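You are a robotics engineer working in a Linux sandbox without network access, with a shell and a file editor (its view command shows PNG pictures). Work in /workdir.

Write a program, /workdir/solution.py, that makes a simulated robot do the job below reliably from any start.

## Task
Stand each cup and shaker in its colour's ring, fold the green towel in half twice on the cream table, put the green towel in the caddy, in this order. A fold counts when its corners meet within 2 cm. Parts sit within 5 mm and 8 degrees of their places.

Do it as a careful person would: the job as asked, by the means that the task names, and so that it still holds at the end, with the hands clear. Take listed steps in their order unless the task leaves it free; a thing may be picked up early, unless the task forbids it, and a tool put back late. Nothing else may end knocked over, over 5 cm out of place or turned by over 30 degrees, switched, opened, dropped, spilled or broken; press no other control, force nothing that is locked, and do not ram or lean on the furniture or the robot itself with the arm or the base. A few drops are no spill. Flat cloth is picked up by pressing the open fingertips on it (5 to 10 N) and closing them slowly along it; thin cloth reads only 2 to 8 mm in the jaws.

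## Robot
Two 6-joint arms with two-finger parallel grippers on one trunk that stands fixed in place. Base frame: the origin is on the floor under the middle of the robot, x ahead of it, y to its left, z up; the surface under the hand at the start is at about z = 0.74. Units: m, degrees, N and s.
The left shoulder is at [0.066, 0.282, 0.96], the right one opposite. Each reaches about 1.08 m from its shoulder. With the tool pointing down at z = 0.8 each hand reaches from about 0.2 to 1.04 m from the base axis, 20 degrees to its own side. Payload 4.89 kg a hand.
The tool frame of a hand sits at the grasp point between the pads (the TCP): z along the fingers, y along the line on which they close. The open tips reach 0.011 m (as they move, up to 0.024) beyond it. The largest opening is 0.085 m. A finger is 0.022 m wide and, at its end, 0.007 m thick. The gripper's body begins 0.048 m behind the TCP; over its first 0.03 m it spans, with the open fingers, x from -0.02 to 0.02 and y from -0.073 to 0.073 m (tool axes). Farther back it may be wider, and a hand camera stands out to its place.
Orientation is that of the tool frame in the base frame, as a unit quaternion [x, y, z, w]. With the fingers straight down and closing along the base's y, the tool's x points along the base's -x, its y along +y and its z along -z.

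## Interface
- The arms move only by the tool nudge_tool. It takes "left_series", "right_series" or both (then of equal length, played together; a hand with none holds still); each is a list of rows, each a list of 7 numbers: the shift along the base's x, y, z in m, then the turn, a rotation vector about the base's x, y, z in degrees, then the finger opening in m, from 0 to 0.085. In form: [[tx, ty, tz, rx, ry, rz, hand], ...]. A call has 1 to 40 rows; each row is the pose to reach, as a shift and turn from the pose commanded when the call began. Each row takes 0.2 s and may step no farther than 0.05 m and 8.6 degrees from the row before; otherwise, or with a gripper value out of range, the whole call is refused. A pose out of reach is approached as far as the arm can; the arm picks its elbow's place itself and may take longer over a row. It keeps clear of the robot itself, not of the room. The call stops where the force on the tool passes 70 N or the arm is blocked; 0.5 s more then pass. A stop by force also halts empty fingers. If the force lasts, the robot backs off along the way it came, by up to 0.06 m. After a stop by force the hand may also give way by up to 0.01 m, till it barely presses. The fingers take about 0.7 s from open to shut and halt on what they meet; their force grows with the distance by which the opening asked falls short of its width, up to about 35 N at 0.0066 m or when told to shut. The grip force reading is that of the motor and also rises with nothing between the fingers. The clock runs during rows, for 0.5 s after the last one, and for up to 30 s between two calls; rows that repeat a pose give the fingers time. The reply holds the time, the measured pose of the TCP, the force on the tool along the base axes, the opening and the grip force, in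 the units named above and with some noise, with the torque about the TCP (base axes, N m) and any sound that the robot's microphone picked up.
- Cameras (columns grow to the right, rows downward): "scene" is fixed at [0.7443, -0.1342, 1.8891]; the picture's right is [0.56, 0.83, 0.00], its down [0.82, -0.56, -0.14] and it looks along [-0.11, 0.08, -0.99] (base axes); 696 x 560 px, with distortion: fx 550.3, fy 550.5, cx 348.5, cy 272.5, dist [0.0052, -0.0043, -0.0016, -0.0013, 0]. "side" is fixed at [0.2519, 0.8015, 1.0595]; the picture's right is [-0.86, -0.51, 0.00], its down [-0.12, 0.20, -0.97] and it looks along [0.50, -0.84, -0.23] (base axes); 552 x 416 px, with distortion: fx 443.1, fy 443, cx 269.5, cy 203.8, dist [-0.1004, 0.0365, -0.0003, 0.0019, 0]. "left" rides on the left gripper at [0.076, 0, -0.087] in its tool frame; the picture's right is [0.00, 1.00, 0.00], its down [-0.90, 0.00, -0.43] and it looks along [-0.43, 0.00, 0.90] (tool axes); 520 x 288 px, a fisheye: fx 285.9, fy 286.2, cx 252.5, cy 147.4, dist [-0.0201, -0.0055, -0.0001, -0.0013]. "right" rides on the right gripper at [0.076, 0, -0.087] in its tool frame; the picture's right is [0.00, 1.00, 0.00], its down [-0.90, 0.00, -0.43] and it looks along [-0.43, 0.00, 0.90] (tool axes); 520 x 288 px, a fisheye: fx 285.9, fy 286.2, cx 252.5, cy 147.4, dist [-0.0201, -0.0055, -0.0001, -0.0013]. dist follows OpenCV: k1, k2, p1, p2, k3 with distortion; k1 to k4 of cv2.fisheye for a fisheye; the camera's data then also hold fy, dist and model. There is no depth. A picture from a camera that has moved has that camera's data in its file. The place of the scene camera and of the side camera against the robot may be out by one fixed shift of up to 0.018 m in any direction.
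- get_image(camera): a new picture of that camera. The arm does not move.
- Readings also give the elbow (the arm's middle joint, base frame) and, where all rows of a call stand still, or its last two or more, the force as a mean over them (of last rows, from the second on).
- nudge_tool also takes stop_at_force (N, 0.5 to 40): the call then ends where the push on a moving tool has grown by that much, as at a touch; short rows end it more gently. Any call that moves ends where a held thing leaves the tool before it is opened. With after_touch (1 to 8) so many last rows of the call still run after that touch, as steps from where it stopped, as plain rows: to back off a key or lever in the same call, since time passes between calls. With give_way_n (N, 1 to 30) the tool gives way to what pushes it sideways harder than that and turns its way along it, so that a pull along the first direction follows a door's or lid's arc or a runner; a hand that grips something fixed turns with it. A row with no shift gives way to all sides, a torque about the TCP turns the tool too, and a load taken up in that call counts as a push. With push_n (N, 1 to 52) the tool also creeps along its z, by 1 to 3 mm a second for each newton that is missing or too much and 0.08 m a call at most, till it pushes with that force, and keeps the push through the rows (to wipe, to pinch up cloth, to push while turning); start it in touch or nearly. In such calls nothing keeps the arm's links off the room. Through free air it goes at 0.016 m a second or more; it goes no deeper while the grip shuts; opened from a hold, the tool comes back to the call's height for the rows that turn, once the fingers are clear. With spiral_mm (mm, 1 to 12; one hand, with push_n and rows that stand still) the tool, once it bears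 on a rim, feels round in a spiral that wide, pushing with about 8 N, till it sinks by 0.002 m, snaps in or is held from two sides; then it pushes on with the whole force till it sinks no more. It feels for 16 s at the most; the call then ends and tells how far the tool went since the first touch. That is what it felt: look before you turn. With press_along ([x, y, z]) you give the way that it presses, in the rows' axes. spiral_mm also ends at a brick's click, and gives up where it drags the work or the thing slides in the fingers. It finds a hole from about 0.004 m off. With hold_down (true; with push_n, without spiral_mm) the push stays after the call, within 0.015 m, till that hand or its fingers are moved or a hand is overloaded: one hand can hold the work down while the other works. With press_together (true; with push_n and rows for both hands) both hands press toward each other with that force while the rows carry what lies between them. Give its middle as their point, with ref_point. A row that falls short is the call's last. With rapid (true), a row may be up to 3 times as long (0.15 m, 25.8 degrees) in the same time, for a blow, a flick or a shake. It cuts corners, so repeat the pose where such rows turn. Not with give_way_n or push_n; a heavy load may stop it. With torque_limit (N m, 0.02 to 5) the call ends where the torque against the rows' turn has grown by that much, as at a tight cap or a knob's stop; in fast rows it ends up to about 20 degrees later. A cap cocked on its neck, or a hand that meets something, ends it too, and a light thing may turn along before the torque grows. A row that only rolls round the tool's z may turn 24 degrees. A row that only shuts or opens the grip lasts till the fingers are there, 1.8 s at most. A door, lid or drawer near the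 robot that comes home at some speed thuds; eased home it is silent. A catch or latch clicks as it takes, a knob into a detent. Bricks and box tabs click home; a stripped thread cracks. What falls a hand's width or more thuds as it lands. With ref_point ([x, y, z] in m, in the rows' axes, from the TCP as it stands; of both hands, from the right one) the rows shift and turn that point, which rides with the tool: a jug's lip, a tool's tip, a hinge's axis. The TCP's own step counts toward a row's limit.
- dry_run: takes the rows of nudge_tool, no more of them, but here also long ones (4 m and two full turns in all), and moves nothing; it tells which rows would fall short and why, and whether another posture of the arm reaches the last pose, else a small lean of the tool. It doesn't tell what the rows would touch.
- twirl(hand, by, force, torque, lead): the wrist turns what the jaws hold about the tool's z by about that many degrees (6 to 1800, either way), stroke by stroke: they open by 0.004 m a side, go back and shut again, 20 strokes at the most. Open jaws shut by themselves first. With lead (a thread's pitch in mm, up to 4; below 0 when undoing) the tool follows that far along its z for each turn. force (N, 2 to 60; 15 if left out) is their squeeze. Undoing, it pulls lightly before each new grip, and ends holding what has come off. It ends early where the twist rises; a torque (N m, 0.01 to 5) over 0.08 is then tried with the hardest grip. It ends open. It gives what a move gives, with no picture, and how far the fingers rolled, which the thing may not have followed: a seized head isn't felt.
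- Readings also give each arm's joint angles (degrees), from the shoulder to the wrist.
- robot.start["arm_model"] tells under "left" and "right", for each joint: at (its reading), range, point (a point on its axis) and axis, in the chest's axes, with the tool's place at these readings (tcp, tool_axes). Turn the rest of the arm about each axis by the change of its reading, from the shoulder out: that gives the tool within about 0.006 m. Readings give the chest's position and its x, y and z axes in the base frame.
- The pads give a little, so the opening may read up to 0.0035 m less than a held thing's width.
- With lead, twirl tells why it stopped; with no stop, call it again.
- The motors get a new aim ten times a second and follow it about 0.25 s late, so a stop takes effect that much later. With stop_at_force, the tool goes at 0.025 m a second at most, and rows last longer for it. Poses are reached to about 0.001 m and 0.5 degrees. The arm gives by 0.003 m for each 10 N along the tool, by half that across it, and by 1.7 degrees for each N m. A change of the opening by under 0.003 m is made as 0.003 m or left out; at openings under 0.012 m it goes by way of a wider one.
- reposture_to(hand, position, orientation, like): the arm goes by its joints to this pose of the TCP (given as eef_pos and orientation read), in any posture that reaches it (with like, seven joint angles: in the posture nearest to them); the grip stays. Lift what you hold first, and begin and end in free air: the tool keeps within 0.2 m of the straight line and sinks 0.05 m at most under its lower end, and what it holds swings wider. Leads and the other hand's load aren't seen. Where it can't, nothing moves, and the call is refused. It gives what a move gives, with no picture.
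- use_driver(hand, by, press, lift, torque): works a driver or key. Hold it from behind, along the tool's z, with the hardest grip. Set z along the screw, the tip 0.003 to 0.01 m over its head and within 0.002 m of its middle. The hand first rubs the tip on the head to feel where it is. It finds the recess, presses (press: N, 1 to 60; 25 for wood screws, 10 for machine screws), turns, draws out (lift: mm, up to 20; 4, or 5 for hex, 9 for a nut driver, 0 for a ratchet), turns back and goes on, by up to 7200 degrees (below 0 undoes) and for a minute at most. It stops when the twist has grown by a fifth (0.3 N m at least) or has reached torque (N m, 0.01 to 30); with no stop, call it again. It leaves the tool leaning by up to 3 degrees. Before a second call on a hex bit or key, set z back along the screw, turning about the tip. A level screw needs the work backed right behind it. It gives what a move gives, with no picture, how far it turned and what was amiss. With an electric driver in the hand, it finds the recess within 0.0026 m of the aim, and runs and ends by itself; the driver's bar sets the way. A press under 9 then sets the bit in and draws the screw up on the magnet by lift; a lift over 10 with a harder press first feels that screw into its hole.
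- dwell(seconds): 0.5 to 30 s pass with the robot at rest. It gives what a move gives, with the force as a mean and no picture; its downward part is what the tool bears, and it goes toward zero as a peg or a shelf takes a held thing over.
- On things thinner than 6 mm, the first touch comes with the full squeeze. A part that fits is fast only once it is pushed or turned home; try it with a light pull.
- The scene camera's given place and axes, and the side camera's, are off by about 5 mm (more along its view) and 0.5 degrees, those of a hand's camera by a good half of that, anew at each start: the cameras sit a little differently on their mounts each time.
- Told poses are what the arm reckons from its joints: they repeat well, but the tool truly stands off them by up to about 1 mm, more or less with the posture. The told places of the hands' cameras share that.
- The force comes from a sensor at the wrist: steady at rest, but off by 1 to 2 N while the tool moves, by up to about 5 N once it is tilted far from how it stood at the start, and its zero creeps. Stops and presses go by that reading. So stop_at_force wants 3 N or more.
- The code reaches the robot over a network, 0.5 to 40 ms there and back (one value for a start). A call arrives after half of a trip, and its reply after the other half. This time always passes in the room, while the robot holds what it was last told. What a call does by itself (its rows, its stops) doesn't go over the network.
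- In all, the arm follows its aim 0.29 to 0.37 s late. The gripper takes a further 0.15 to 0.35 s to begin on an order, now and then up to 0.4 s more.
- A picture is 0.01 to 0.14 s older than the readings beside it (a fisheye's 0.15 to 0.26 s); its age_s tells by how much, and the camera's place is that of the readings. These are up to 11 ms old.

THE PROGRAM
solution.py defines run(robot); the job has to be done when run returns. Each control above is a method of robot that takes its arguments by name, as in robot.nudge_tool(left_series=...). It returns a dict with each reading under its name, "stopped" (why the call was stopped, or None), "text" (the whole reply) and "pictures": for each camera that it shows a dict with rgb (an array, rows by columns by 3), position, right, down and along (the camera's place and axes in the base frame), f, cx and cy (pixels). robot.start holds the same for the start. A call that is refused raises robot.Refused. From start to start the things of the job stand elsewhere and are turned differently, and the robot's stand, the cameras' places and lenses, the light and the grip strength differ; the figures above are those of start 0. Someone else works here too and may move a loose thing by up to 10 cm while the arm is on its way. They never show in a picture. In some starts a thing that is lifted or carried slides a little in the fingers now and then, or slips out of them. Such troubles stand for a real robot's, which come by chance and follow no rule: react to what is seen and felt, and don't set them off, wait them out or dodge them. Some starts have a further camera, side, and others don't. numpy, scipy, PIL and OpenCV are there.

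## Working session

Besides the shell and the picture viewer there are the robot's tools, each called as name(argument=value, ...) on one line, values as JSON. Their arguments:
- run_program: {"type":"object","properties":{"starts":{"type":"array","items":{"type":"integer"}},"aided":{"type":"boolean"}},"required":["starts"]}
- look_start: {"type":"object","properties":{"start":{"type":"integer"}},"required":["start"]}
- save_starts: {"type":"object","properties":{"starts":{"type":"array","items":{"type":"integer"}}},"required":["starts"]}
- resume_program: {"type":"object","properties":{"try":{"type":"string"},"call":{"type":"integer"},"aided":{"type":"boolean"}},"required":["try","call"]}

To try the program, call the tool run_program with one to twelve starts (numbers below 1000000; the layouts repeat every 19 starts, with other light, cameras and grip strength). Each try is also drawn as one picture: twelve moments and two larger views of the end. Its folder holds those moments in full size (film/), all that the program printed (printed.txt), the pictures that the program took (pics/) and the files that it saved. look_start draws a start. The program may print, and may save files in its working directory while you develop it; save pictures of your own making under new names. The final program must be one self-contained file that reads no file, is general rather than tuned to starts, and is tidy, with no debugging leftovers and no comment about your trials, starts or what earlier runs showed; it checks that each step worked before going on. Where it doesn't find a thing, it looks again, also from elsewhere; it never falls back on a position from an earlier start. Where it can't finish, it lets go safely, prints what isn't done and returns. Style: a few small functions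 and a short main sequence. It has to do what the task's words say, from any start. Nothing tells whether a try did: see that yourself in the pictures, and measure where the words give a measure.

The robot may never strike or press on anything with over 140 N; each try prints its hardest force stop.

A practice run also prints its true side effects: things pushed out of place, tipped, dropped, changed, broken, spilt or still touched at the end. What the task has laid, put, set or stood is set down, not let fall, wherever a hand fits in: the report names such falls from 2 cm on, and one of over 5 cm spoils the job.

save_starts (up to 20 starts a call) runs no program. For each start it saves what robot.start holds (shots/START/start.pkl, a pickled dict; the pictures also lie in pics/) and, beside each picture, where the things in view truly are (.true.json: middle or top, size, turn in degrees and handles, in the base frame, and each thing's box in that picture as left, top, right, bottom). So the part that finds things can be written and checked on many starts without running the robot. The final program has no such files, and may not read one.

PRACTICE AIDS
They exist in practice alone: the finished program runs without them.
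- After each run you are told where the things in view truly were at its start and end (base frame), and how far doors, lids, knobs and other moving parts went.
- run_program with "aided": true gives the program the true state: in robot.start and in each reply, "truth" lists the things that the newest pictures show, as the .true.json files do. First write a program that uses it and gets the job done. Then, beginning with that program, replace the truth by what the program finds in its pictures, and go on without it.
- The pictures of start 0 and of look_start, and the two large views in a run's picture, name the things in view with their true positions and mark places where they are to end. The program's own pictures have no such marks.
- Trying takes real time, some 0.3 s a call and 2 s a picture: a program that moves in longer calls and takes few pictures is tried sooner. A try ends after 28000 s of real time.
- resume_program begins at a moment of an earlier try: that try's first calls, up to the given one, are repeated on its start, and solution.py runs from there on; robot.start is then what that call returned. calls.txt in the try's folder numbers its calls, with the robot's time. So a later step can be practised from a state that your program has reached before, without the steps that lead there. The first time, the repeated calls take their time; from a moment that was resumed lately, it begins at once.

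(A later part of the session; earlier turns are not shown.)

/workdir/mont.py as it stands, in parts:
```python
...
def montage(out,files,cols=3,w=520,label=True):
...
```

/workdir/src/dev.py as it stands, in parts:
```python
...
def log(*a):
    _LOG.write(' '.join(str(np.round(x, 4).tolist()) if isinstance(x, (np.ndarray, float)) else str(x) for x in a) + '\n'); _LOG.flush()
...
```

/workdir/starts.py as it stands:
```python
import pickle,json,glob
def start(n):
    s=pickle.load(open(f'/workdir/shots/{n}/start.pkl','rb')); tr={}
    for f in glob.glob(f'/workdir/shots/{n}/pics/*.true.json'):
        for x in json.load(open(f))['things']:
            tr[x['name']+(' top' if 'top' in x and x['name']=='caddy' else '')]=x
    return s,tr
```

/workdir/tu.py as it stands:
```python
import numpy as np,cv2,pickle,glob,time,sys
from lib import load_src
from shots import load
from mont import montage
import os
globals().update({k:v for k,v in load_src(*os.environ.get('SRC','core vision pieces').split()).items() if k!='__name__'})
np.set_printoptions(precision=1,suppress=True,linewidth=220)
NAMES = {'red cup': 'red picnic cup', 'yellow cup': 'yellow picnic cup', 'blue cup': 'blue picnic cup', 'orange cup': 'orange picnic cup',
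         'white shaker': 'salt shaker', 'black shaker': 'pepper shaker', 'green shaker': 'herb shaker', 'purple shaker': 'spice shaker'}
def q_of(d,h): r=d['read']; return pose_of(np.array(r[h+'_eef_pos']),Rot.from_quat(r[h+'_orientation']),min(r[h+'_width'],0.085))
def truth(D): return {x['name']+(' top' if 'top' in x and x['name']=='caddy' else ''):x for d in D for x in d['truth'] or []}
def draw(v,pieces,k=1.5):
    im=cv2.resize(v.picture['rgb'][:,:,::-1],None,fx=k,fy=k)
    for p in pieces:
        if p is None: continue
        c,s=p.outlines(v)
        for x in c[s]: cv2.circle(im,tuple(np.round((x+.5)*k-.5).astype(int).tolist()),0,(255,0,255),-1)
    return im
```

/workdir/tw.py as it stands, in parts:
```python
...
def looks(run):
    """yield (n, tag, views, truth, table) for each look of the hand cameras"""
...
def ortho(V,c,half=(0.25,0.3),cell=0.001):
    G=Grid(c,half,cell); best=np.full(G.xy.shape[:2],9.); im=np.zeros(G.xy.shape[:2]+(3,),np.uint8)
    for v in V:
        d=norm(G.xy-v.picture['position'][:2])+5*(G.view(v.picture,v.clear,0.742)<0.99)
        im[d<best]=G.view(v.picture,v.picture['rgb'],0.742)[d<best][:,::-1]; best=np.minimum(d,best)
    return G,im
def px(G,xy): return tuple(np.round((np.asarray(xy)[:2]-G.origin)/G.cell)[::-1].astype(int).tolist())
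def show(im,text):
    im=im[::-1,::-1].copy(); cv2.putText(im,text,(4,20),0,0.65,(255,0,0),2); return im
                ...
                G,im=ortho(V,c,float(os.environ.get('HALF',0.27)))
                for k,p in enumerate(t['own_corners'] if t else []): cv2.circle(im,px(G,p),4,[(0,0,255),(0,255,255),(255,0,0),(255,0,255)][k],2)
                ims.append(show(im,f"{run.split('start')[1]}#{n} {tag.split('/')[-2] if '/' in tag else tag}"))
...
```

run_program(starts=[12,13,14,15,16,17,18,19,20,21,27,30], aided=true)

```text
start 12: the program ran to its end; ended at 652 s after 372 calls; force stops 0; side effects: none; picture: runs/015_start12/film.png
truly, at the start (base frame, m): red picnic cup middle [0.8, 0.398, 0.78], turned -50.0 degrees; yellow picnic cup middle [0.628, 0.36, 0.783], turned 76.0 degrees; blue picnic cup middle [0.881, 0.341, 0.783], turned -90.0 degrees; orange picnic cup middle [0.711, 0.341, 0.783], turned -90.0 degrees; salt shaker middle [0.68, 0.251, 0.784], turned -15.0 degrees; pepper shaker middle [0.975, 0.248, 0.756], turned -94.0 degrees; herb shaker middle [0.746, 0.168, 0.756], turned 1.0 degrees; spice shaker middle [0.809, 0.238, 0.784], turned -72.0 degrees; green towel middle [0.794, -0.071, 0.762], its own corners [[0.839, -0.006, 0.751], [0.891, -0.137, 0.744], [0.8, -0.131, 0.821], [0.712, 0.065, 0.741]], 27% lying open; cream table top [0.689, -0.089, 0.74], turned 90.0 degrees; caddy top [0.692, -0.479, 0.746], turned -90.0 degrees; cup board middle [0.754, 0.301, 0.744], turned -90.0 degrees; green outlet valve middle [0.739, 0.615, 0.757], turned -90.0 degrees
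truly, at the end (base frame, m): red picnic cup middle [0.799, 0.399, 0.78], turned -50.0 degrees; yellow picnic cup middle [0.628, 0.361, 0.783], turned 76.0 degrees; blue picnic cup middle [0.881, 0.343, 0.783], turned -90.0 degrees; orange picnic cup middle [0.711, 0.342, 0.783], turned -90.0 degrees; salt shaker middle [0.681, 0.252, 0.784], turned -13.0 degrees; pepper shaker middle [0.975, 0.248, 0.756], turned -94.0 degrees; herb shaker middle [0.797, 0.185, 0.756], turned 24.0 degrees; spice shaker middle [0.837, 0.252, 0.784], turned -31.0 degrees; green towel middle [0.676, -0.503, 0.756], its own corners [[0.643, -0.349, 0.757], [0.556, -0.446, 0.778], [0.528, -0.5, 0.741], [0.642, -0.362, 0.749]], 33% lying open; cream table top [0.689, -0.089, 0.74], turned 90.0 degrees; caddy top [0.692, -0.479, 0.746], turned -90.0 degrees; caddy middle [0.754, -0.479, 0.758], turned -90.0 degrees; cup board middle [0.754, 0.302, 0.744], turned -90.0 degrees

start 13: the program ran to its end; ended at 631 s after 335 calls; force stops 0; side effects: none; picture: runs/015_start13/film.png
truly, at the start (base frame, m): red picnic cup middle [0.863, 0.195, 0.783], turned -108.0 degrees; yellow picnic cup middle [0.716, 0.298, 0.781], turned 87.0 degrees; blue picnic cup middle [0.96, 0.195, 0.783], turned -67.0 degrees; orange picnic cup middle [0.782, 0.221, 0.783], turned -108.0 degrees; salt shaker middle [0.726, 0.168, 0.784], turned -7.0 degrees; pepper shaker middle [0.625, 0.093, 0.756], turned -18.0 degrees; herb shaker middle [0.784, 0.129, 0.784], turned -180.0 degrees; spice shaker middle [0.689, 0.127, 0.784], turned 79.0 degrees; green towel middle [0.798, -0.204, 0.763], its own corners [[0.803, -0.128, 0.741], [0.911, -0.25, 0.743], [0.806, -0.22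, 0.797], [0.715, -0.073, 0.741]], 26% lying open; cream table top [0.739, -0.189, 0.74], turned 90.0 degrees; caddy top [0.742, -0.579, 0.746], turned -90.0 degrees; cup board middle [0.81, 0.17, 0.744], turned -108.0 degrees
truly, at the end (base frame, m): red picnic cup middle [0.863, 0.195, 0.783], turned -108.0 degrees; yellow picnic cup middle [0.716, 0.298, 0.781], turned 87.0 degrees; blue picnic cup middle [0.96, 0.195, 0.783], turned -67.0 degrees; orange picnic cup middle [0.782, 0.221, 0.783], turned -108.0 degrees; salt shaker middle [0.726, 0.168, 0.784], turned -7.0 degrees; pepper shaker middle [0.625, 0.093, 0.756], turned -18.0 degrees; herb shaker middle [0.795, 0.14, 0.784], turned -179.0 degrees; spice shaker middle [0.689, 0.127, 0.784], turned 79.0 degrees; green towel middle [0.48, -0.128, 0.744], its own corners [[0.441, -0.411, 0.759], [0.61, -0.009, 0.741], [0.406, 0.156, 0.741], [0.656, -0.228, 0.751]], 56% lying open; cream table top [0.739, -0.189, 0.74], turned 90.0 degrees; caddy top [0.742, -0.579, 0.746], turned -90.0 degrees; cup board middle [0.81, 0.17, 0.744], turned -108.0 degrees; caddy middle [0.804, -0.579, 0.758], turned -90.0 degrees

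start 14: the program ran to its end; ended at 652 s after 361 calls; force stops 1, the hardest at 70 N; side effects: picnic towel is still touched; picture: runs/015_start14/film.png
truly, at the start (base frame, m): red picnic cup middle [0.851, 0.435, 0.78], turned -95.0 degrees; yellow picnic cup middle [0.632, 0.379, 0.783], turned -90.0 degrees; blue picnic cup middle [0.923, 0.336, 0.783], turned 165.0 degrees; orange picnic cup middle [0.717, 0.379, 0.783], turned -90.0 degrees; salt shaker middle [0.843, 0.334, 0.784], turned -51.0 degrees; pepper shaker middle [0.853, 0.265, 0.784], turned 49.0 degrees; herb shaker middle [0.647, 0.281, 0.784], turned -128.0 degrees; spice shaker middle [0.778, 0.303, 0.784], turned 177.0 degrees; green towel middle [0.713, -0.018, 0.763], its own corners [[0.761, 0.041, 0.748], [0.789, -0.111, 0.743], [0.644, -0.105, 0.741], [0.691, 0.13, 0.741]], 27% lying open; cream table top [0.689, -0.039, 0.74], turned 90.0 degrees; caddy top [0.692, -0.429, 0.746], turned -90.0 degrees; cup board middle [0.76, 0.339, 0.744], turned -90.0 degrees; green outlet valve middle [0.739, 0.665, 0.757], turned -90.0 degrees; caddy middle [0.754, -0.429, 0.758], turned -90.0 degrees
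truly, at the end (base frame, m): red picnic cup middle [0.852, 0.435, 0.78], turned -94.0 degrees; yellow picnic cup middle [0.637, 0.366, 0.783], turned -87.0 degrees; blue picnic cup middle [0.93, 0.337, 0.783], turned 168.0 degrees; orange picnic cup middle [0.722, 0.37, 0.783], turned -87.0 degrees; salt shaker middle [0.85, 0.331, 0.784], turned -48.0 degrees; pepper shaker middle [0.863, 0.262, 0.784], turned 52.0 degrees; herb shaker middle [0.649, 0.279, 0.784], turned -126.0 degrees; spice shaker middle [0.786, 0.297, 0.784], turned 180.0 degrees; green towel middle [0.508, -0.124, 0.82], its own corners [[0.493, -0.019, 0.761], [0.5, -0.209, 1.011], [0.467, -0.241, 0.747], [0.528, 0.111, 0.741]], 30% lying open; cream table top [0.689, -0.039, 0.74], turned 90.0 degrees; caddy top [0.692, -0.429, 0.746], turned -90.0 degrees; cup board middle [0.767, 0.332, 0.744], turned -87.0 degrees; caddy middle [0.754, -0.429, 0.758], turned -90.0 degrees

start 15: the program ran to its end; ended at 653 s after 365 calls; force stops 2, the hardest at 70 N; side effects: none; picture: runs/015_start15/film.png
truly, at the start (base frame, m): red picnic cup middle [0.696, 0.241, 0.783], turned -90.0 degrees; yellow picnic cup middle [0.526, 0.241, 0.783], turned -90.0 degrees; blue picnic cup middle [0.786, 0.279, 0.783], turned -106.0 degrees; orange picnic cup middle [0.611, 0.241, 0.783], turned -90.0 degrees; salt shaker middle [0.584, 0.143, 0.784], turned -25.0 degrees; pepper shaker middle [0.877, 0.181, 0.756], turned -89.0 degrees; herb shaker middle [0.681, 0.18, 0.784], turned -6.0 degrees; spice shaker middle [0.7, 0.061, 0.756], turned 0.0 degrees; green towel middle [0.642, -0.162, 0.763], its own corners [[0.692, -0.101, 0.741], [0.713, -0.262, 0.744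], [0.642, -0.201, 0.808], [0.671, -0.01, 0.741]], 26% lying open; cream table top [0.589, -0.189, 0.74], turned 90.0 degrees; caddy top [0.592, -0.579, 0.746], turned -90.0 degrees; cup board middle [0.654, 0.201, 0.744], turned -90.0 degrees; caddy middle [0.654, -0.579, 0.758], turned -90.0 degrees
truly, at the end (base frame, m): red picnic cup middle [0.733, 0.214, 0.783], turned -79.0 degrees; yellow picnic cup middle [0.565, 0.184, 0.783], turned -81.0 degrees; blue picnic cup middle [0.814, 0.268, 0.783], turned -96.0 degrees; orange picnic cup middle [0.65, 0.197, 0.783], turned -79.0 degrees; salt shaker middle [0.789, -0.098, 0.756], turned -169.0 degrees; pepper shaker middle [0.9, 0.185, 0.756], turned -79.0 degrees; herb shaker middle [0.731, 0.15, 0.784], turned 5.0 degrees; spice shaker middle [0.765, 0.052, 0.756], turned -29.0 degrees; green towel middle [0.512, -0.112, 0.743], its own corners [[0.681, -0.352, 0.741], [0.613, 0.082, 0.749], [0.418, 0.065, 0.741], [0.359, -0.327, 0.741]], 89% lying open; cream table top [0.589, -0.189, 0.74], turned 90.0 degrees; caddy top [0.592, -0.579, 0.746], turned -90.0 degrees; cup board middle [0.699, 0.168, 0.744], turned -79.0 degrees; caddy middle [0.654, -0.579, 0.758], turned -90.0 degrees

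start 16: the program ran to its end; ended at 650 s after 367 calls; force stops 1, the hardest at 70 N; side effects: none; picture: runs/015_start16/film.png
truly, at the start (base frame, m): red picnic cup middle [0.808, 0.441, 0.783], turned -93.0 degrees; yellow picnic cup middle [0.643, 0.475, 0.783], turned 62.0 degrees; blue picnic cup middle [0.886, 0.468, 0.783], turned 85.0 degrees; orange picnic cup middle [0.723, 0.445, 0.783], turned -93.0 degrees; salt shaker middle [0.604, 0.344, 0.784], turned 178.0 degrees; pepper shaker middle [0.901, 0.324, 0.784], turned -94.0 degrees; herb shaker middle [0.668, 0.385, 0.784], turned -135.0 degrees; spice shaker middle [0.749, 0.356, 0.784], turned 178.0 degrees; green towel middle [0.728, 0.09, 0.761], its own corners [[0.751, 0.156, 0.741], [0.797, -0.001, 0.744], [0.744, 0.038, 0.791], [0.709, 0.222, 0.741]], 23% lying open; cream table top [0.689, 0.011, 0.74], turned 90.0 degrees; caddy top [0.692, -0.379, 0.746], turned -90.0 degrees; cup board middle [0.764, 0.403, 0.744], turned -93.0 degrees; green outlet valve middle [0.739, 0.715, 0.757], turned -90.0 degrees; chrome valve cover middle [0.809, 0.715, 0.759], turned -90.0 degrees
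truly, at the end (base frame, m): red picnic cup middle [0.808, 0.441, 0.783], turned -93.0 degrees; yellow picnic cup middle [0.643, 0.475, 0.783], turned 62.0 degrees; blue picnic cup middle [0.886, 0.468, 0.783], turned 85.0 degrees; orange picnic cup middle [0.723, 0.445, 0.783], turned -93.0 degrees; salt shaker middle [0.604, 0.344, 0.784], turned 178.0 degrees; pepper shaker middle [0.901, 0.324, 0.784], turned -94.0 degrees; herb shaker middle [0.668, 0.385, 0.784], turned -135.0 degrees; spice shaker middle [0.749, 0.356, 0.784], turned 178.0 degrees; green towel middle [0.5, 0.045, 0.743], its own corners [[0.635, -0.205, 0.741], [0.643, 0.252, 0.741], [0.38, 0.28, 0.744], [0.384, -0.138, 0.741]], 80% lying open; cream table top [0.689, 0.011, 0.74], turned 90.0 degrees; caddy top [0.692, -0.379, 0.746], turned -90.0 degrees; cup board middle [0.764, 0.403, 0.744], turned -93.0 degrees

start 17: the program ran to its end; ended at 751 s after 426 calls; force stops 0; side effects: none; picture: runs/015_start17/film.png
truly, at the start (base frame, m): red picnic cup middle [0.804, 0.231, 0.783], turned 40.0 degrees; yellow picnic cup middle [0.53, 0.365, 0.783], turned 92.0 degrees; blue picnic cup middle [0.832, 0.336, 0.781], turned -83.0 degrees; orange picnic cup middle [0.611, 0.341, 0.783], turned -90.0 degrees; salt shaker middle [0.644, 0.259, 0.784], turned 55.0 degrees; pepper shaker middle [0.726, 0.167, 0.756], turned -1.0 degrees; herb shaker middle [0.562, 0.246, 0.784], turned -162.0 degrees; spice shaker middle [0.439, 0.242, 0.756], turned 90.0 degrees; green towel middle [0.657, -0.046, 0.763], its own corners [[0.651, 0.027, 0.741], [0.771, -0.084, 0.744], [0.692, -0.078, 0.8], [0.536, 0.056, 0.741]], 26% lying open; cream table top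 [0.589, -0.089, 0.74], turned 90.0 degrees; caddy top [0.592, -0.479, 0.746], turned -90.0 degrees; cup board middle [0.654, 0.301, 0.744], turned -90.0 degrees; caddy middle [0.654, -0.479, 0.758], turned -90.0 degrees; green outlet valve middle [0.639, 0.615, 0.757], turned -90.0 degrees
truly, at the end (base frame, m): red picnic cup middle [0.831, 0.247, 0.781], turned 36.0 degrees; yellow picnic cup middle [0.53, 0.365, 0.783], turned 92.0 degrees; blue picnic cup middle [0.832, 0.336, 0.781], turned -83.0 degrees; orange picnic cup middle [0.611, 0.341, 0.783], turned -90.0 degrees; salt shaker middle [0.644, 0.259, 0.784], turned 55.0 degrees; pepper shaker middle [0.75, 0.16, 0.756], turned 162.0 degrees; herb shaker middle [0.562, 0.246, 0.784], turned -162.0 degrees; spice shaker middle [0.422, 0.299, 0.756], turned 90.0 degrees; green towel middle [0.592, -0.515, 0.758], its own corners [[0.562, -0.37, 0.748], [0.471, -0.489, 0.782], [0.461, -0.515, 0.799], [0.56, -0.371, 0.749]], 28% lying open; cream table top [0.589, -0.089, 0.74], turned 90.0 degrees; caddy top [0.592, -0.479, 0.746], turned -90.0 degrees; caddy middle [0.654, -0.479, 0.758], turned -90.0 degrees; cup board middle [0.654, 0.301, 0.744], turned -90.0 degrees; green outlet valve middle [0.639, 0.615, 0.757], turned -90.0 degrees; chrome valve cover middle [0.709, 0.615, 0.759], turned -90.0 degrees; yellow ball cage middle [0.639, 0.695, 0.759], turned -90.0 degrees

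start 18: the program ran to its end; ended at 621 s after 343 calls; force stops 0; side effects: none; picture: runs/015_start18/film.png
truly, at the start (base frame, m): red picnic cup middle [0.792, 0.348, 0.783], turned -86.0 degrees; yellow picnic cup middle [0.622, 0.336, 0.783], turned -86.0 degrees; blue picnic cup middle [0.877, 0.354, 0.783], turned -86.0 degrees; orange picnic cup middle [0.714, 0.37, 0.783], turned 17.0 degrees; salt shaker middle [0.885, 0.179, 0.756], turned 6.0 degrees; pepper shaker middle [0.853, 0.285, 0.784], turned -85.0 degrees; herb shaker middle [0.603, 0.238, 0.784], turned -141.0 degrees; spice shaker middle [0.775, 0.257, 0.784], turned 176.0 degrees; green towel middle [0.729, -0.004, 0.762], its own corners [[0.798, 0.04, 0.766], [0.796, -0.101, 0.743], [0.74, -0.066, 0.791], [0.713, 0.144, 0.741]], 23% lying open; cream table top [0.639, -0.089, 0.74], turned 90.0 degrees; caddy top [0.642, -0.479, 0.746], turned -90.0 degrees; cup board middle [0.753, 0.305, 0.744], turned -86.0 degrees; caddy middle [0.704, -0.479, 0.758], turned -90.0 degrees; green outlet valve middle [0.689, 0.615, 0.757], turned -90.0 degrees; chrome valve cover middle [0.759, 0.615, 0.759], turned -90.0 degrees
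truly, at the end (base frame, m): red picnic cup middle [0.792, 0.348, 0.783], turned -86.0 degrees; yellow picnic cup middle [0.622, 0.336, 0.783], turned -86.0 degrees; blue picnic cup middle [0.877, 0.353, 0.783], turned -86.0 degrees; orange picnic cup middle [0.714, 0.37, 0.783], turned 17.0 degrees; salt shaker middle [0.885, 0.179, 0.756], turned 6.0 degrees; pepper shaker middle [0.852, 0.285, 0.784], turned -85.0 degrees; herb shaker middle [0.571, 0.147, 0.756], turned 102.0 degrees; spice shaker middle [0.775, 0.257, 0.784], turned 176.0 degrees; green towel middle [0.468, -0.031, 0.743], its own corners [[0.393, -0.324, 0.746], [0.646, 0.064, 0.748], [0.404, 0.265, 0.741], [0.628, -0.131, 0.741]], 58% lying open; cream table top [0.639, -0.089, 0.74], turned 90.0 degrees; caddy top [0.642, -0.479, 0.746], turned -90.0 degrees; cup board middle [0.753, 0.305, 0.744], turned -86.0 degrees; caddy middle [0.704, -0.479, 0.758], turned -90.0 degrees

start 19: the program ran to its end; ended at 657 s after 381 calls; force stops 0; side effects: picnic towel is still touched; picture: runs/015_start19/film.png
truly, at the start (base frame, m): red picnic cup middle [0.746, 0.391, 0.783], turned -90.0 degrees; yellow picnic cup middle [0.576, 0.391, 0.783], turned -90.0 degrees; blue picnic cup middle [0.884, 0.379, 0.78], turned 60.0 degrees; orange picnic cup middle [0.661, 0.391, 0.783], turned -90.0 degrees; salt shaker middle [0.725, 0.213, 0.756], turned -1.0 degrees; pepper shaker middle [0.842, 0.274, 0.784], turned 76.0 degrees; herb shaker middle [0.576, 0.306, 0.784], turned -90.0 degrees; spice shaker middle [0.778, 0.325, 0.784], turned 13.0 degrees; green towel middle [0.666, 0.052, 0.762], its own corners [[0.666, 0.12, 0.741], [0.765, -0.011,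 0.743], [0.693, 0.018, 0.794], [0.605, 0.183, 0.741]], 24% lying open; cream table top [0.639, -0.039, 0.74], turned 90.0 degrees; caddy top [0.642, -0.429, 0.746], turned -90.0 degrees; cup board middle [0.704, 0.351, 0.744], turned -90.0 degrees; green outlet valve middle [0.689, 0.665, 0.757], turned -90.0 degrees; chrome valve cover middle [0.759, 0.665, 0.759], turned -90.0 degrees; caddy middle [0.704, -0.429, 0.758], turned -90.0 degrees; orange plunger middle [0.894, 0.665, 0.797], turned -90.0 degrees
truly, at the end (base frame, m): red picnic cup middle [0.764, 0.371, 0.783], turned -84.0 degrees; yellow picnic cup middle [0.595, 0.351, 0.783], turned -84.0 degrees; blue picnic cup middle [0.904, 0.374, 0.78], turned 66.0 degrees; orange picnic cup middle [0.679, 0.361, 0.783], turned -83.0 degrees; salt shaker middle [0.782, 0.215, 0.756], turned 3.0 degrees; pepper shaker middle [0.872, 0.265, 0.784], turned 82.0 degrees; herb shaker middle [0.642, 0.272, 0.764], turned -137.0 degrees; spice shaker middle [0.803, 0.309, 0.784], turned 19.0 degrees; green towel middle [0.515, -0.001, 0.744], its own corners [[0.668, 0.239, 0.748], [0.67, -0.223, 0.77], [0.388, -0.193, 0.757], [0.42, 0.223, 0.741]], 83% lying open; cream table top [0.639, -0.039, 0.74], turned 90.0 degrees; caddy top [0.642, -0.429, 0.746], turned -90.0 degrees; cup board middle [0.726, 0.327, 0.744], turned -84.0 degrees; caddy middle [0.704, -0.429, 0.758], turned -90.0 degrees

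start 20: the program ran to its end; ended at 666 s after 359 calls; force stops 2, the hardest at 70 N; side effects: none; picture: runs/015_start20/film.png
truly, at the start (base frame, m): red picnic cup middle [0.777, 0.386, 0.783], turned -91.0 degrees; yellow picnic cup middle [0.607, 0.389, 0.783], turned -91.0 degrees; blue picnic cup middle [0.862, 0.384, 0.783], turned -91.0 degrees; orange picnic cup middle [0.698, 0.363, 0.783], turned 80.0 degrees; salt shaker middle [0.691, 0.303, 0.784], turned -91.0 degrees; pepper shaker middle [0.864, 0.27, 0.784], turned -142.0 degrees; herb shaker middle [0.632, 0.297, 0.784], turned -155.0 degrees; spice shaker middle [0.796, 0.312, 0.784], turned 156.0 degrees; green towel middle [0.699, -0.051, 0.763], its own corners [[0.741, 0.027, 0.741], [0.79, -0.123, 0.742], [0.714, -0.108, 0.81], [0.62, 0.071, 0.742]], 24% lying open; cream table top [0.639, -0.039, 0.74], turned 90.0 degrees; caddy top [0.642, -0.429, 0.746], turned -90.0 degrees; cup board middle [0.734, 0.347, 0.744], turned -91.0 degrees; caddy middle [0.704, -0.429, 0.758], turned -90.0 degrees; green outlet valve middle [0.689, 0.665, 0.757], turned -90.0 degrees; chrome valve cover middle [0.759, 0.665, 0.759], turned -90.0 degrees
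truly, at the end (base frame, m): red picnic cup middle [0.777, 0.386, 0.783], turned -91.0 degrees; yellow picnic cup middle [0.607, 0.389, 0.783], turned -91.0 degrees; blue picnic cup middle [0.862, 0.384, 0.783], turned -91.0 degrees; orange picnic cup middle [0.698, 0.363, 0.783], turned 80.0 degrees; salt shaker middle [0.691, 0.303, 0.784], turned -91.0 degrees; pepper shaker middle [0.864, 0.27, 0.784], turned -142.0 degrees; herb shaker middle [0.632, 0.297, 0.784], turned -155.0 degrees; spice shaker middle [0.796, 0.312, 0.784], turned 156.0 degrees; green towel middle [0.533, 0.012, 0.744], its own corners [[0.372, 0.239, 0.741], [0.376, -0.224, 0.741], [0.676, -0.217, 0.741], [0.689, 0.247, 0.749]], 91% lying open; cream table top [0.639, -0.039, 0.74], turned 90.0 degrees; caddy top [0.642, -0.429, 0.746], turned -90.0 degrees; cup board middle [0.734, 0.347, 0.744], turned -91.0 degrees; caddy middle [0.704, -0.429, 0.758], turned -90.0 degrees

start 21: the program ran to its end; ended at 701 s after 352 calls; force stops 0; side effects: none; picture: runs/015_start21/film.png
truly, at the start (base frame, m): red picnic cup middle [0.702, 0.319, 0.783], turned -93.0 degrees; yellow picnic cup middle [0.532, 0.327, 0.783], turned -93.0 degrees; blue picnic cup middle [0.773, 0.338, 0.783], turned 85.0 degrees; orange picnic cup middle [0.617, 0.323, 0.783], turned -93.0 degrees; salt shaker middle [0.582, 0.25, 0.784], turned -10.0 degrees; pepper shaker middle [0.787, 0.21, 0.784], turned 5.0 degrees; herb shaker middle [0.528, 0.242, 0.784], turned -93.0 degrees; spice shaker middle [0.721, 0.255, 0.784], turned 70.0 degrees; green towel middle [0.665, -0.093, 0.762], its own corners [[0.695, -0.024, 0.741], [0.749, -0.178, 0.744], [0.688, -0.136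, 0.783], [0.649, 0.045, 0.741]], 25% lying open; cream table top [0.589, -0.139, 0.74], turned 90.0 degrees; caddy top [0.592, -0.529, 0.746], turned -90.0 degrees; caddy middle [0.654, -0.529, 0.758], turned -90.0 degrees; cup board middle [0.658, 0.281, 0.744], turned -93.0 degrees
truly, at the end (base frame, m): red picnic cup middle [0.702, 0.319, 0.783], turned -93.0 degrees; yellow picnic cup middle [0.532, 0.327, 0.783], turned -93.0 degrees; blue picnic cup middle [0.773, 0.338, 0.783], turned 85.0 degrees; orange picnic cup middle [0.617, 0.323, 0.783], turned -93.0 degrees; salt shaker middle [0.582, 0.25, 0.784], turned -10.0 degrees; pepper shaker middle [0.787, 0.21, 0.784], turned 5.0 degrees; herb shaker middle [0.528, 0.242, 0.784], turned -93.0 degrees; spice shaker middle [0.721, 0.255, 0.784], turned 70.0 degrees; green towel middle [0.438, -0.159, 0.747], its own corners [[0.384, 0.136, 0.75], [0.516, -0.293, 0.741], [0.446, -0.365, 0.741], [0.619, -0.076, 0.741]], 51% lying open; cream table top [0.589, -0.139, 0.74], turned 90.0 degrees; caddy top [0.592, -0.529, 0.746], turned -90.0 degrees; cup board middle [0.658, 0.281, 0.744], turned -93.0 degrees; caddy middle [0.654, -0.529, 0.758], turned -90.0 degrees

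start 27: the program ran to its end; ended at 682 s after 373 calls; force stops 1, the hardest at 70 N; side effects: none; picture: runs/015_start27/film.png
truly, at the start (base frame, m): red picnic cup middle [0.793, 0.394, 0.783], turned -7.0 degrees; yellow picnic cup middle [0.574, 0.413, 0.783], turned -13.0 degrees; blue picnic cup middle [0.868, 0.376, 0.783], turned -178.0 degrees; orange picnic cup middle [0.665, 0.443, 0.781], turned 66.0 degrees; salt shaker middle [0.627, 0.296, 0.784], turned 58.0 degrees; pepper shaker middle [0.831, 0.306, 0.784], turned -90.0 degrees; herb shaker middle [0.576, 0.306, 0.784], turned -90.0 degrees; spice shaker middle [0.759, 0.219, 0.756], turned -1.0 degrees; green towel middle [0.685, -0.034, 0.762], its own corners [[0.723, 0.029, 0.747], [0.756, -0.122, 0.742], [0.687, -0.1, 0.801], [0.649, 0.121, 0.741]], 24% lying open; cream table top [0.639, -0.039, 0.74], turned 90.0 degrees; caddy top [0.642, -0.429, 0.746], turned -90.0 degrees; cup board middle [0.704, 0.351, 0.744], turned -90.0 degrees; caddy middle [0.704, -0.429, 0.758], turned -90.0 degrees; green outlet valve middle [0.689, 0.665, 0.757], turned -90.0 degrees
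truly, at the end (base frame, m): red picnic cup middle [0.793, 0.394, 0.783], turned -7.0 degrees; yellow picnic cup middle [0.574, 0.413, 0.783], turned -13.0 degrees; blue picnic cup middle [0.868, 0.376, 0.783], turned -178.0 degrees; orange picnic cup middle [0.665, 0.443, 0.781], turned 66.0 degrees; salt shaker middle [0.627, 0.296, 0.784], turned 58.0 degrees; pepper shaker middle [0.831, 0.306, 0.784], turned -90.0 degrees; herb shaker middle [0.576, 0.306, 0.784], turned -90.0 degrees; spice shaker middle [0.759, 0.219, 0.756], turned -1.0 degrees; green towel middle [0.637, -0.455, 0.751], its own corners [[0.547, -0.355, 0.747], [0.541, -0.365, 0.747], [0.54, -0.346, 0.749], [0.559, -0.335, 0.753]], 27% lying open; cream table top [0.639, -0.039, 0.74], turned 90.0 degrees; caddy top [0.642, -0.429, 0.746], turned -90.0 degrees; caddy middle [0.704, -0.429, 0.758], turned -90.0 degrees; cup board middle [0.704, 0.351, 0.744], turned -90.0 degrees; green outlet valve middle [0.689, 0.665, 0.757], turned -90.0 degrees

start 30: the program ran to its end; ended at 719 s after 387 calls; force stops 0; side effects: none; picture: runs/015_start30/film.png
truly, at the start (base frame, m): red picnic cup middle [0.82, 0.471, 0.783], turned -138.0 degrees; yellow picnic cup middle [0.628, 0.439, 0.783], turned -89.0 degrees; blue picnic cup middle [0.917, 0.481, 0.783], turned -18.0 degrees; orange picnic cup middle [0.713, 0.441, 0.783], turned -89.0 degrees; salt shaker middle [0.692, 0.264, 0.756], turned 179.0 degrees; pepper shaker middle [0.865, 0.381, 0.784], turned 66.0 degrees; herb shaker middle [0.708, 0.379, 0.784], turned -110.0 degrees; spice shaker middle [0.766, 0.369, 0.784], turned -79.0 degrees; green towel middle [0.738, 0.013, 0.762], its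 own corners [[0.73, 0.093, 0.75], [0.852, 0.001, 0.743], [0.794, -0.029, 0.793], [0.619, 0.103, 0.741]], 24% lying open; cream table top [0.689, 0.011, 0.74], turned 90.0 degrees; caddy top [0.692, -0.379, 0.746], turned -90.0 degrees; cup board middle [0.757, 0.401, 0.744], turned -89.0 degrees
truly, at the end (base frame, m): red picnic cup middle [0.82, 0.471, 0.783], turned -138.0 degrees; yellow picnic cup middle [0.628, 0.439, 0.783], turned -89.0 degrees; blue picnic cup middle [0.917, 0.481, 0.783], turned -18.0 degrees; orange picnic cup middle [0.713, 0.441, 0.783], turned -89.0 degrees; salt shaker middle [0.809, 0.27, 0.756], turned 4.0 degrees; pepper shaker middle [0.865, 0.381, 0.784], turned 66.0 degrees; herb shaker middle [0.708, 0.379, 0.784], turned -110.0 degrees; spice shaker middle [0.766, 0.369, 0.784], turned -79.0 degrees; green towel middle [0.566, 0.042, 0.743], its own corners [[0.413, 0.281, 0.741], [0.429, -0.168, 0.741], [0.728, -0.184, 0.743], [0.678, 0.27, 0.741]], 88% lying open; cream table top [0.689, 0.011, 0.74], turned 90.0 degrees; caddy top [0.692, -0.379, 0.746], turned -90.0 degrees; cup board middle [0.757, 0.401, 0.744], turned -89.0 degrees; caddy middle [0.754, -0.379, 0.758], turned -90.0 degrees; chrome valve cover middle [0.809, 0.715, 0.759], turned -90.0 degrees; green outlet valve middle [0.739, 0.715, 0.757], turned -90.0 degrees
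```

```bash
cd /workdir && cat > t_s9.py <<'E'
import glob,sys,numpy as np,re
R=[]
for run in sorted(glob.glob('runs/'+sys.argv[1])):
    for l in open(run+'/log.txt'):
        if l.startswith('SAMPLE'):
            d=eval(l[7:].replace('np.float64','')); d['s']=run.split('start')[1]; R.append(d)
        elif l.startswith(('FOLD','STOW','MISHAP')): print(run.split('start')[1],re.sub(r"\.0([],])",r"\1",l.strip())[:150])
I=lambda v:','.join('%d'%x for x in v)
for d in sorted(R,key=lambda d:(d['style'],d['finish'])):
    print(d['s'],d['n'],'%d/%d/%d'%(d['style'][0]*1e3,d['style'][1]*1e3,d['style'][2]),d['finish'],int(d['span']*1e3),'sh'*bool(d['stroke']),int(d['way']),d['lean'] or '','b',d['before'],I(d['off']),'w',I(d['widths']),'h',I(d['hang']),'->',d['area'],I(d['after']))
E
python3 t_s9.py '015*'
```

```text
12 MISHAP the towel slipped
12 MISHAP the arms were stopped on their way
12 MISHAP the arms were stopped on their way
12 MISHAP the arms were stopped on their way
12 FOLD 0 {'way': 315, 'opening': 0.03, 'inset': 0.018, 'stroke': 0.0} [-5, 44, 3, 14]
12 FOLD 1 {'way': 0, 'opening': 0.035, 'inset': 0.03, 'stroke': 0.0} [17, 62, 27, -34, -64, -74, 18, 46]
12 STOW [51, 65, -36, -32, -64, -86, 50, 52]
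13 MISHAP the towel slipped
14 MISHAP the towel was not caught
14 MISHAP the towel slipped
14 MISHAP the towel slipped
15 MISHAP the towel was not caught
15 MISHAP the towel slipped
17 MISHAP the towel was not caught
17 FOLD 0 {'way': 315, 'opening': 0.04, 'inset': 0.018, 'stroke': 0.0} [-1, 30, -1, 9]
17 FOLD 1 {'way': 0, 'opening': 0.035, 'inset': 0.03, 'stroke': 0.0} [28, 60, 31, -46, -75, -61, 15, 46]
17 STOW [48, 66, -43, -53, -53, -79, 46, 65]
19 MISHAP the arms were stopped on their way
19 MISHAP the towel was not caught
19 MISHAP the arms were stopped on their way
19 MISHAP the towel was not caught
20 MISHAP the towel was not caught
20 MISHAP the arms were stopped on their way
20 MISHAP the arms were stopped on their way
21 MISHAP the towel slipped
21 MISHAP the towel slipped
27 MISHAP the towel slipped
27 MISHAP the arms were stopped on their way
27 FOLD 0 {'way': 315, 'opening': 0.04, 'inset': 0.018, 'stroke': 0.0} [4, 6, 2, 9]
27 FOLD 1 {'way': 0, 'opening': 0.05, 'inset': 0.03, 'stroke': 0.0} [37, -5, -2, -19, -17, 4, -17, 18]
27 STOW [0, -5, -6, -15, -7, 4, 12, 15]
30 MISHAP the arms were stopped on their way
30 MISHAP the towel slipped
15 223 7/36/7 dbf 425  0 50 b 0.59 21,11 w 2,1 h 14,12,-265,-312 -> 0.88 -16,-129,-37,2
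21 209 7/36/7 high 445  0 50 b 0.57 88,9 w 2,2 h 4,-67,-245,-267 -> 0.74 -58,-174,-151,-89
16 161 7/36/7 out 445  180  b 0.91 25,17 w 2,3 h -13,-18,-271,-271 -> 0.93 -43,-35,-20,-47
16 227 7/36/7 out 425  180  b 0.9 13,34 w 2,1 h 0,-241,-358,-358 -> 0.38 -292,-29,-218,-112
17 289 7/36/7 out -462  0 50 b 0.59 17,43 w 2,1 h -9,-11,-255,-318 -> 0.94 -32,-12,-3,-40
30 290 7/36/7 out 425  180  b 0.78 4,18 w 1,2 h 23,-9,-295,-318 -> 0.98 0,-23,-9,5
17 368 7/36/7 plain 445  180  b 0.94 1,4 w 2,2 h 11,-10,-290,-291 -> 0.98 -13,-16,-16,-2
19 127 7/36/7 plain 425  180  b 0.83 5,2 w 2,2 h 16,10,-277,-288 -> 0.96 -4,-63,-24,-1
19 346 7/36/7 plain -444  180  b 0.78 40,3 w 2,3 h 11,-13,-255,-265 -> 0.86 2,-35,-56,-80
30 262 11/36/7 dbf 425 sh 0 50 b 0.49 61,4 w 2,2 h 12,-58,-297,-299 -> 0.78 -29,-92,-86,-24
14 137 11/36/7 high 425 sh 180  b 0.95 2,8 w 2,1 h 14,-15,-294,-300 -> 0.98 -36,-14,6,-5
18 84 11/36/7 high 445 sh 0  b 0.52 4,11 w 8,3 h 1,-19,-286,-289 -> 0.97 -14,-9,3,-13
19 83 11/36/7 high 445 sh 0 50 b 0.54 15,4 w 2,4 h 22,11,-267,-300 -> 0.45 0,-96,-7,-4
20 278 11/36/7 high -437  0 50 b 0.52 60,10 w 4,2 h -2,-14,-225,-294 -> 0.52 -31,-109,-28,-96
27 269 11/36/7 high 425 sh 0 50 b 0.56 4,12 w 2,2 h 3,-14,-277,-305 -> 0.49 -25,-9,3,-19
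13 153 11/36/7 out -381  0 50 b 0.49 28,6 w 2,3 h 12,-26,-249,-288 -> 0.69 -251,-46,-74,-119
15 343 11/36/7 out 425 sh 0  b 0.59 32,13 w 4,2 h 4,-13,-274,-281 -> 0.86 -13,-97,-58,-17
20 328 11/36/7 out -434  0 50 b 0.86 27,12 w 3,2 h -1,-16,-259,-277 -> 0.98 1,1,-25,-23
14 275 11/36/7 plain 425 sh 0 50 b 0.51 3,39 w 2,10 h 22,4,-249,-308 -> 0.92 -24,-7,2,-30
15 257 11/36/7 plain -392  180  b 0.88 60,10 w 3,2 h -2,-44,-237,-288 -> 0.8 -48,-138,-104,-29
17 200 11/36/7 plain 425 sh 0 50 b 0.97 2,2 w 2,3 h 14,12,-272,-304 -> 0.92 -18,-50,1,3
18 116 11/36/7 plain 445 sh 180  b 0.97 5,2 w 2,2 h 8,-15,-263,-304 -> 0.95 -5,-2,-10,-19
17 107 15/50/3 dbf 445 sh 180  b 0.82 2,3 w 2,2 h 15,-3,-277,-289 -> 0.95 5,-29,-14,-2
17 138 15/50/3 dbf -448 sh 0 50 b 0.95 3,2 w 2,2 h 26,9,-286,-293 -> 0.96 -16,-14,4,-1
30 215 15/50/3 dbf 425  0 50 b 0.5 57,4 w 2,2 h 1,-19,-286,-302 -> 0.35 -13,-58,-82,-26
16 193 15/50/3 high -445  0  b 0.93 5,9 w 2,2 h 13,-1,-253,-264 -> 0.9 -41,-25,-12,-42
16 341 15/50/3 high 425  0 50 b 0.59 24,21 w 2,8 h 7,-15,-279,-281 -> 0.85 -16,-78,-39,-87
27 145 15/50/3 high -423  0  b 0.59 12,4 w 2,4 h 23,12,-164,-298 -> 0.77 -92,-178,-5,-62
12 266 15/50/3 out -436  0 50 b 0.57 3,3 w 3,2 h 10,1,-270,-301 -> 0.11 -6,-64,0,-49
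15 128 15/50/3 out 425  180  b 0.88 59,9 w 2,2 h -1,-35,-236,-304 -> 0.87 -50,-68,-47,-14
12 314 15/50/3 plain -453  180  b 0.81 4,4 w 2,11 h 9,5,-300,-300 -> 0.95 -2,-12,-11,-7
15 100 15/50/3 plain 445 sh 0  b 0.56 4,32 w 2,3 h -3,-14,-283,-315 -> 0.88 -66,-74,-26,-3
17 314 15/50/3 plain 425  180  b 0.94 2,4 w 3,2 h -1,-2,-284,-285 -> 0.91 -24,-25,-32,-19
18 156 15/50/3 plain -462 sh 0 50 b 0.95 2,76 w 32,3 h 11,-286,-342,-358 -> 0.36 -270,-23,-189,-8
12 226 15/50/7 dbf -455 sh 0 50 b 0.63 4,13 w 3,3 h 11,2,-263,-306 -> 0.17 -11,-6,2,-28
17 79 15/50/7 dbf 445  0  b 0.58 29,6 w 2,3 h 12,-18,-289,-302 -> 0.82 -22,-53,1,-32
17 166 15/50/7 dbf 425  180  b 0.96 1,1 w 2,2 h 15,-1,-271,-293 -> 0.97 1,-31,-33,3
13 182 15/50/7 high 425 sh 0  b 0.69 29,1 w 2,5 h 6,-7,-224,-280 -> 0.7 -233,-29,-68,-124
16 127 15/50/7 high -413 sh 0  b 0.55 4,51 w 2,2 h -3,-37,-282,-315 -> 0.91 -46,-15,-53,-81
19 307 15/50/7 high -414 sh 0 50 b 0.56 6,40 w 3,2 h 11,6,-281,-286 -> 0.49 -39,-48,-59,-78
12 146 15/50/7 out -383 sh 0 50 b 0.53 57,4 w 3,3 h 20,-20,-284,-299 -> 0.78 -93,-130,-118,6
14 111 15/50/7 out 445  0  b 0.56 16,11 w 3,3 h 9,1,-280,-301 -> 0.95 0,-36,-8,2
27 317 15/50/7 out -454  180  b 0.9 3,5 w 2,3 h 15,4,-291,-298 -> 0.94 -1,-4,-12,-9
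17 341 15/50/7 plain 425  0  b 0.91 13,1 w 3,2 h 26,-19,-285,-300 -> 0.94 -36,-18,2,-3
```

```bash
cd /workdir && grep -h -B1 "^!! pinch Mishap the arms" runs/015_*/log.txt | grep "^#" | sed -e 's/real=[0-9]*//' | cut -c1-250 | head -8; echo; grep -h "70 N" runs/015_*/log.txt | cut -c1-60,120-260; echo; for s in 12 13 14 15 21 27 30; do grep -B3 "^MISHAP the towel slipped" runs/015_start$s/log.txt | grep -E "^#" | tail -1 | cut -c1-220; done
cat > t_v9.py <<'E'
import os; os.environ['SRC']='core vision pieces caddy move plan room cloth'
from tw import *
import re
ims=[]
for run in sorted(glob.glob('runs/'+sys.argv[1])):
    S={}
    for l in open(run+'/log.txt'):
        if l.startswith('SAMPLE'): d=eval(l[7:].replace('np.float64','')); S[d['n']]=d
    for n,tag,cams,views,tr,T in looks(run):
        if n in S and eval(sys.argv[2],dict(S[n])):
            d=S[n]; t=tr.get('green towel'); V=views(); c=np.mean(t['own_corners'],0)
            G,im=ortho(V,c,(0.21,0.28))
            for k,p in enumerate(t['own_corners']): cv2.circle(im,px(G,p),4,[(0,0,255),(0,255,255),(255,0,0),(255,0,255)][k],2)
            ims.append(show(im,f"{run.split('start')[1]}#{n} %d/%d/%d %s %d %d"%(d['style'][0]*1e3,d['style'][1]*1e3,d['style'][2],d['finish'],d['way'],d['lean'])))
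montage('v/o.png',ims,5,390); print(len(ims))
E
python3 t_v9.py '015*' 'area>0.85'
```

```text
#228 nudge t=420.1    | l [0.7485, 0.1889, 0.8476] F[1.6, -1.1, 1.2] w0.0675
#268 nudge t=473.5    | l [0.7725, 0.2, 0.8416] F[1.4, -1.2, 1.0] w0.0689
#279 nudge t=485.0    | r [0.7616, -0.278, 0.897] F[-0.9, -0.5, 0.2] w0.0624
#85 nudge t=159.0    | l [0.7369, 0.2341, 0.8665] F[1.4, -0.1, -2.8] w0.0693
#309 nudge t=543.6    | l [0.7338, 0.2174, 0.8653] F[1.1, -0.7, -2.6] w0.0693
#279 nudge t=533.1    | l [0.7356, 0.2286, 0.8657] F[0.5, -1.0, 0.3] w0.0553 | r [0.7413, -0.205, 0.8875] F[0.6, -0.1, 0.5] w0.0553
#329 nudge t=614.8    | l [0.4617, -0.1148, 0.9359] F[2.9, 4.9, -4.0] w0.0497 | r [0.4565, -0.198, 0.9342] F[-3.4, -5.0, 3.8] w0.0500
#270 nudge t=500.2    | l [0.735, 0.2248, 0.8653] F[0.2, -0.9, -1.5] w0.0633 | r [0.7407, -0.2009, 0.8877] F[0.4, 0.2, -1.0] w0.0636

#344 nudge t=619.6 real=2519  stopped in row 1 (right hand):g | l [0.4208, 0.2456, 0.7757] F[0.9, 0.7, -0.4] w0.0200 | r [0.4214, -0.2421, 0.7752] F[0.6, 0.2, 0.2] w0.0204
#90 nudge t=178.5 real=714  stopped in row 3 (left hand): th| l [0.6832, 0.0749, 0.7955] F[-0.1, -9.6, 1.6] w0.0025 | r [0.6847, -0.3544, 0.795] F[-1.8, 9.2, 1.1] w0.0029
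#361 nudge t=647.6 real=2595  stopped in row 1 (right hand):g | l [0.3969, 0.072, 0.7771] F[-0.9, 0.5, 0.6] w0.0144 | r [0.3956, -0.3482, 0.7753] F[-1.0, 1.2, -0.7] w0.0140
#234 nudge t=420.4 real=1504  stopped in row 5 (left hand): s | l [0.6225, 0.0485, 0.766] F[0.1, 0.4, 2.2] w0.0040
#58 nudge t=110.7 real=386  stopped in row 5 (right hand): t| l [0.6303, 0.089, 0.7655] F[0.0, 0.2, 0.8] w0.0020 | r [0.3897, -0.3015, 0.7638] F[-0.4, 0.4, 1.6] w0.0000
#70 nudge t=134.3 real=478  stopped in row 5 (right hand): t| r [0.3891, -0.3015, 0.7638] F[0.9, -0.3, 1.1] w0.0000
#17 nudge t=27.1 real=53  stopped in row 5 (left hand): the l [0.6498, 0.0936, 0.765] F[-0.8, -0.4, 1.4] w0.0027

#160 nudge t=303.3 real=1181  stopped in row 4 (left hand): the held thing left the tool; the commanded pose is now the  | l [0.5504, 0.1837, 1.0495] F[-0.1, 0.3, 0.0] w0.0000 | r [0.55, -0.2613, 1.0499] F[-0.1, -0.2, -0
#193 nudge t=349.0 real=1432  stopped in row 5 (left hand): the held thing left the tool; the commanded pose is now the  | l [0.5874, 0.0841, 1.0508] F[0.4, 0.4, 0.3] w0.0000 | r [0.5874, -0.3607, 1.0502] F[0.4, 0.4, -0.
#360 nudge t=650.6 real=2619  stopped in row 6 (left hand): the held thing left the tool; the commanded pose is now the  | l [0.5714, 0.1965, 1.0344] F[0.9, 0.1, -0.4] w0.0000 | r [0.5239, -0.2153, 1.0345] F[0.9, 0.5, -0
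#278 nudge t=499.8 real=2014  stopped in row 4 (left hand): the held thing left the tool; the commanded pose is now the  | l [0.5501, 0.0841, 1.0497] F[0.3, 0.6, 0.6] w0.0000 | r [0.5501, -0.3616, 1.0493] F[-0.2, 0.6, -0
#218 nudge t=437.1 real=1787  stopped in row 4 (right hand): the held thing left the tool; the commanded pose is now the | l [0.5499, 0.1336, 1.0498] F[-0.3, 0.1, -0.8] w0.0020 | r [0.55, -0.3122, 1.0504] F[0.3, -0.5, -1
#159 nudge t=299.1 real=1115  stopped in row 3 (right hand): the held thing left the tool; the commanded pose is now the | l [0.5502, 0.233, 1.0498] F[-0.1, -0.1, -0.3] w0.0024 | r [0.5501, -0.212, 1.0503] F[-0.5, 0.1, -
#300 nudge t=551.1 real=2285  stopped in row 8 (right hand): the held thing left the tool; the commanded pose is now the | l [0.4784, 0.285, 1.0356] F[0.9, 0.3, -0.4] w0.0020 | r [0.2764, 0.0818, 1.0357] F[-0.1, -0.8, 0.
26
```

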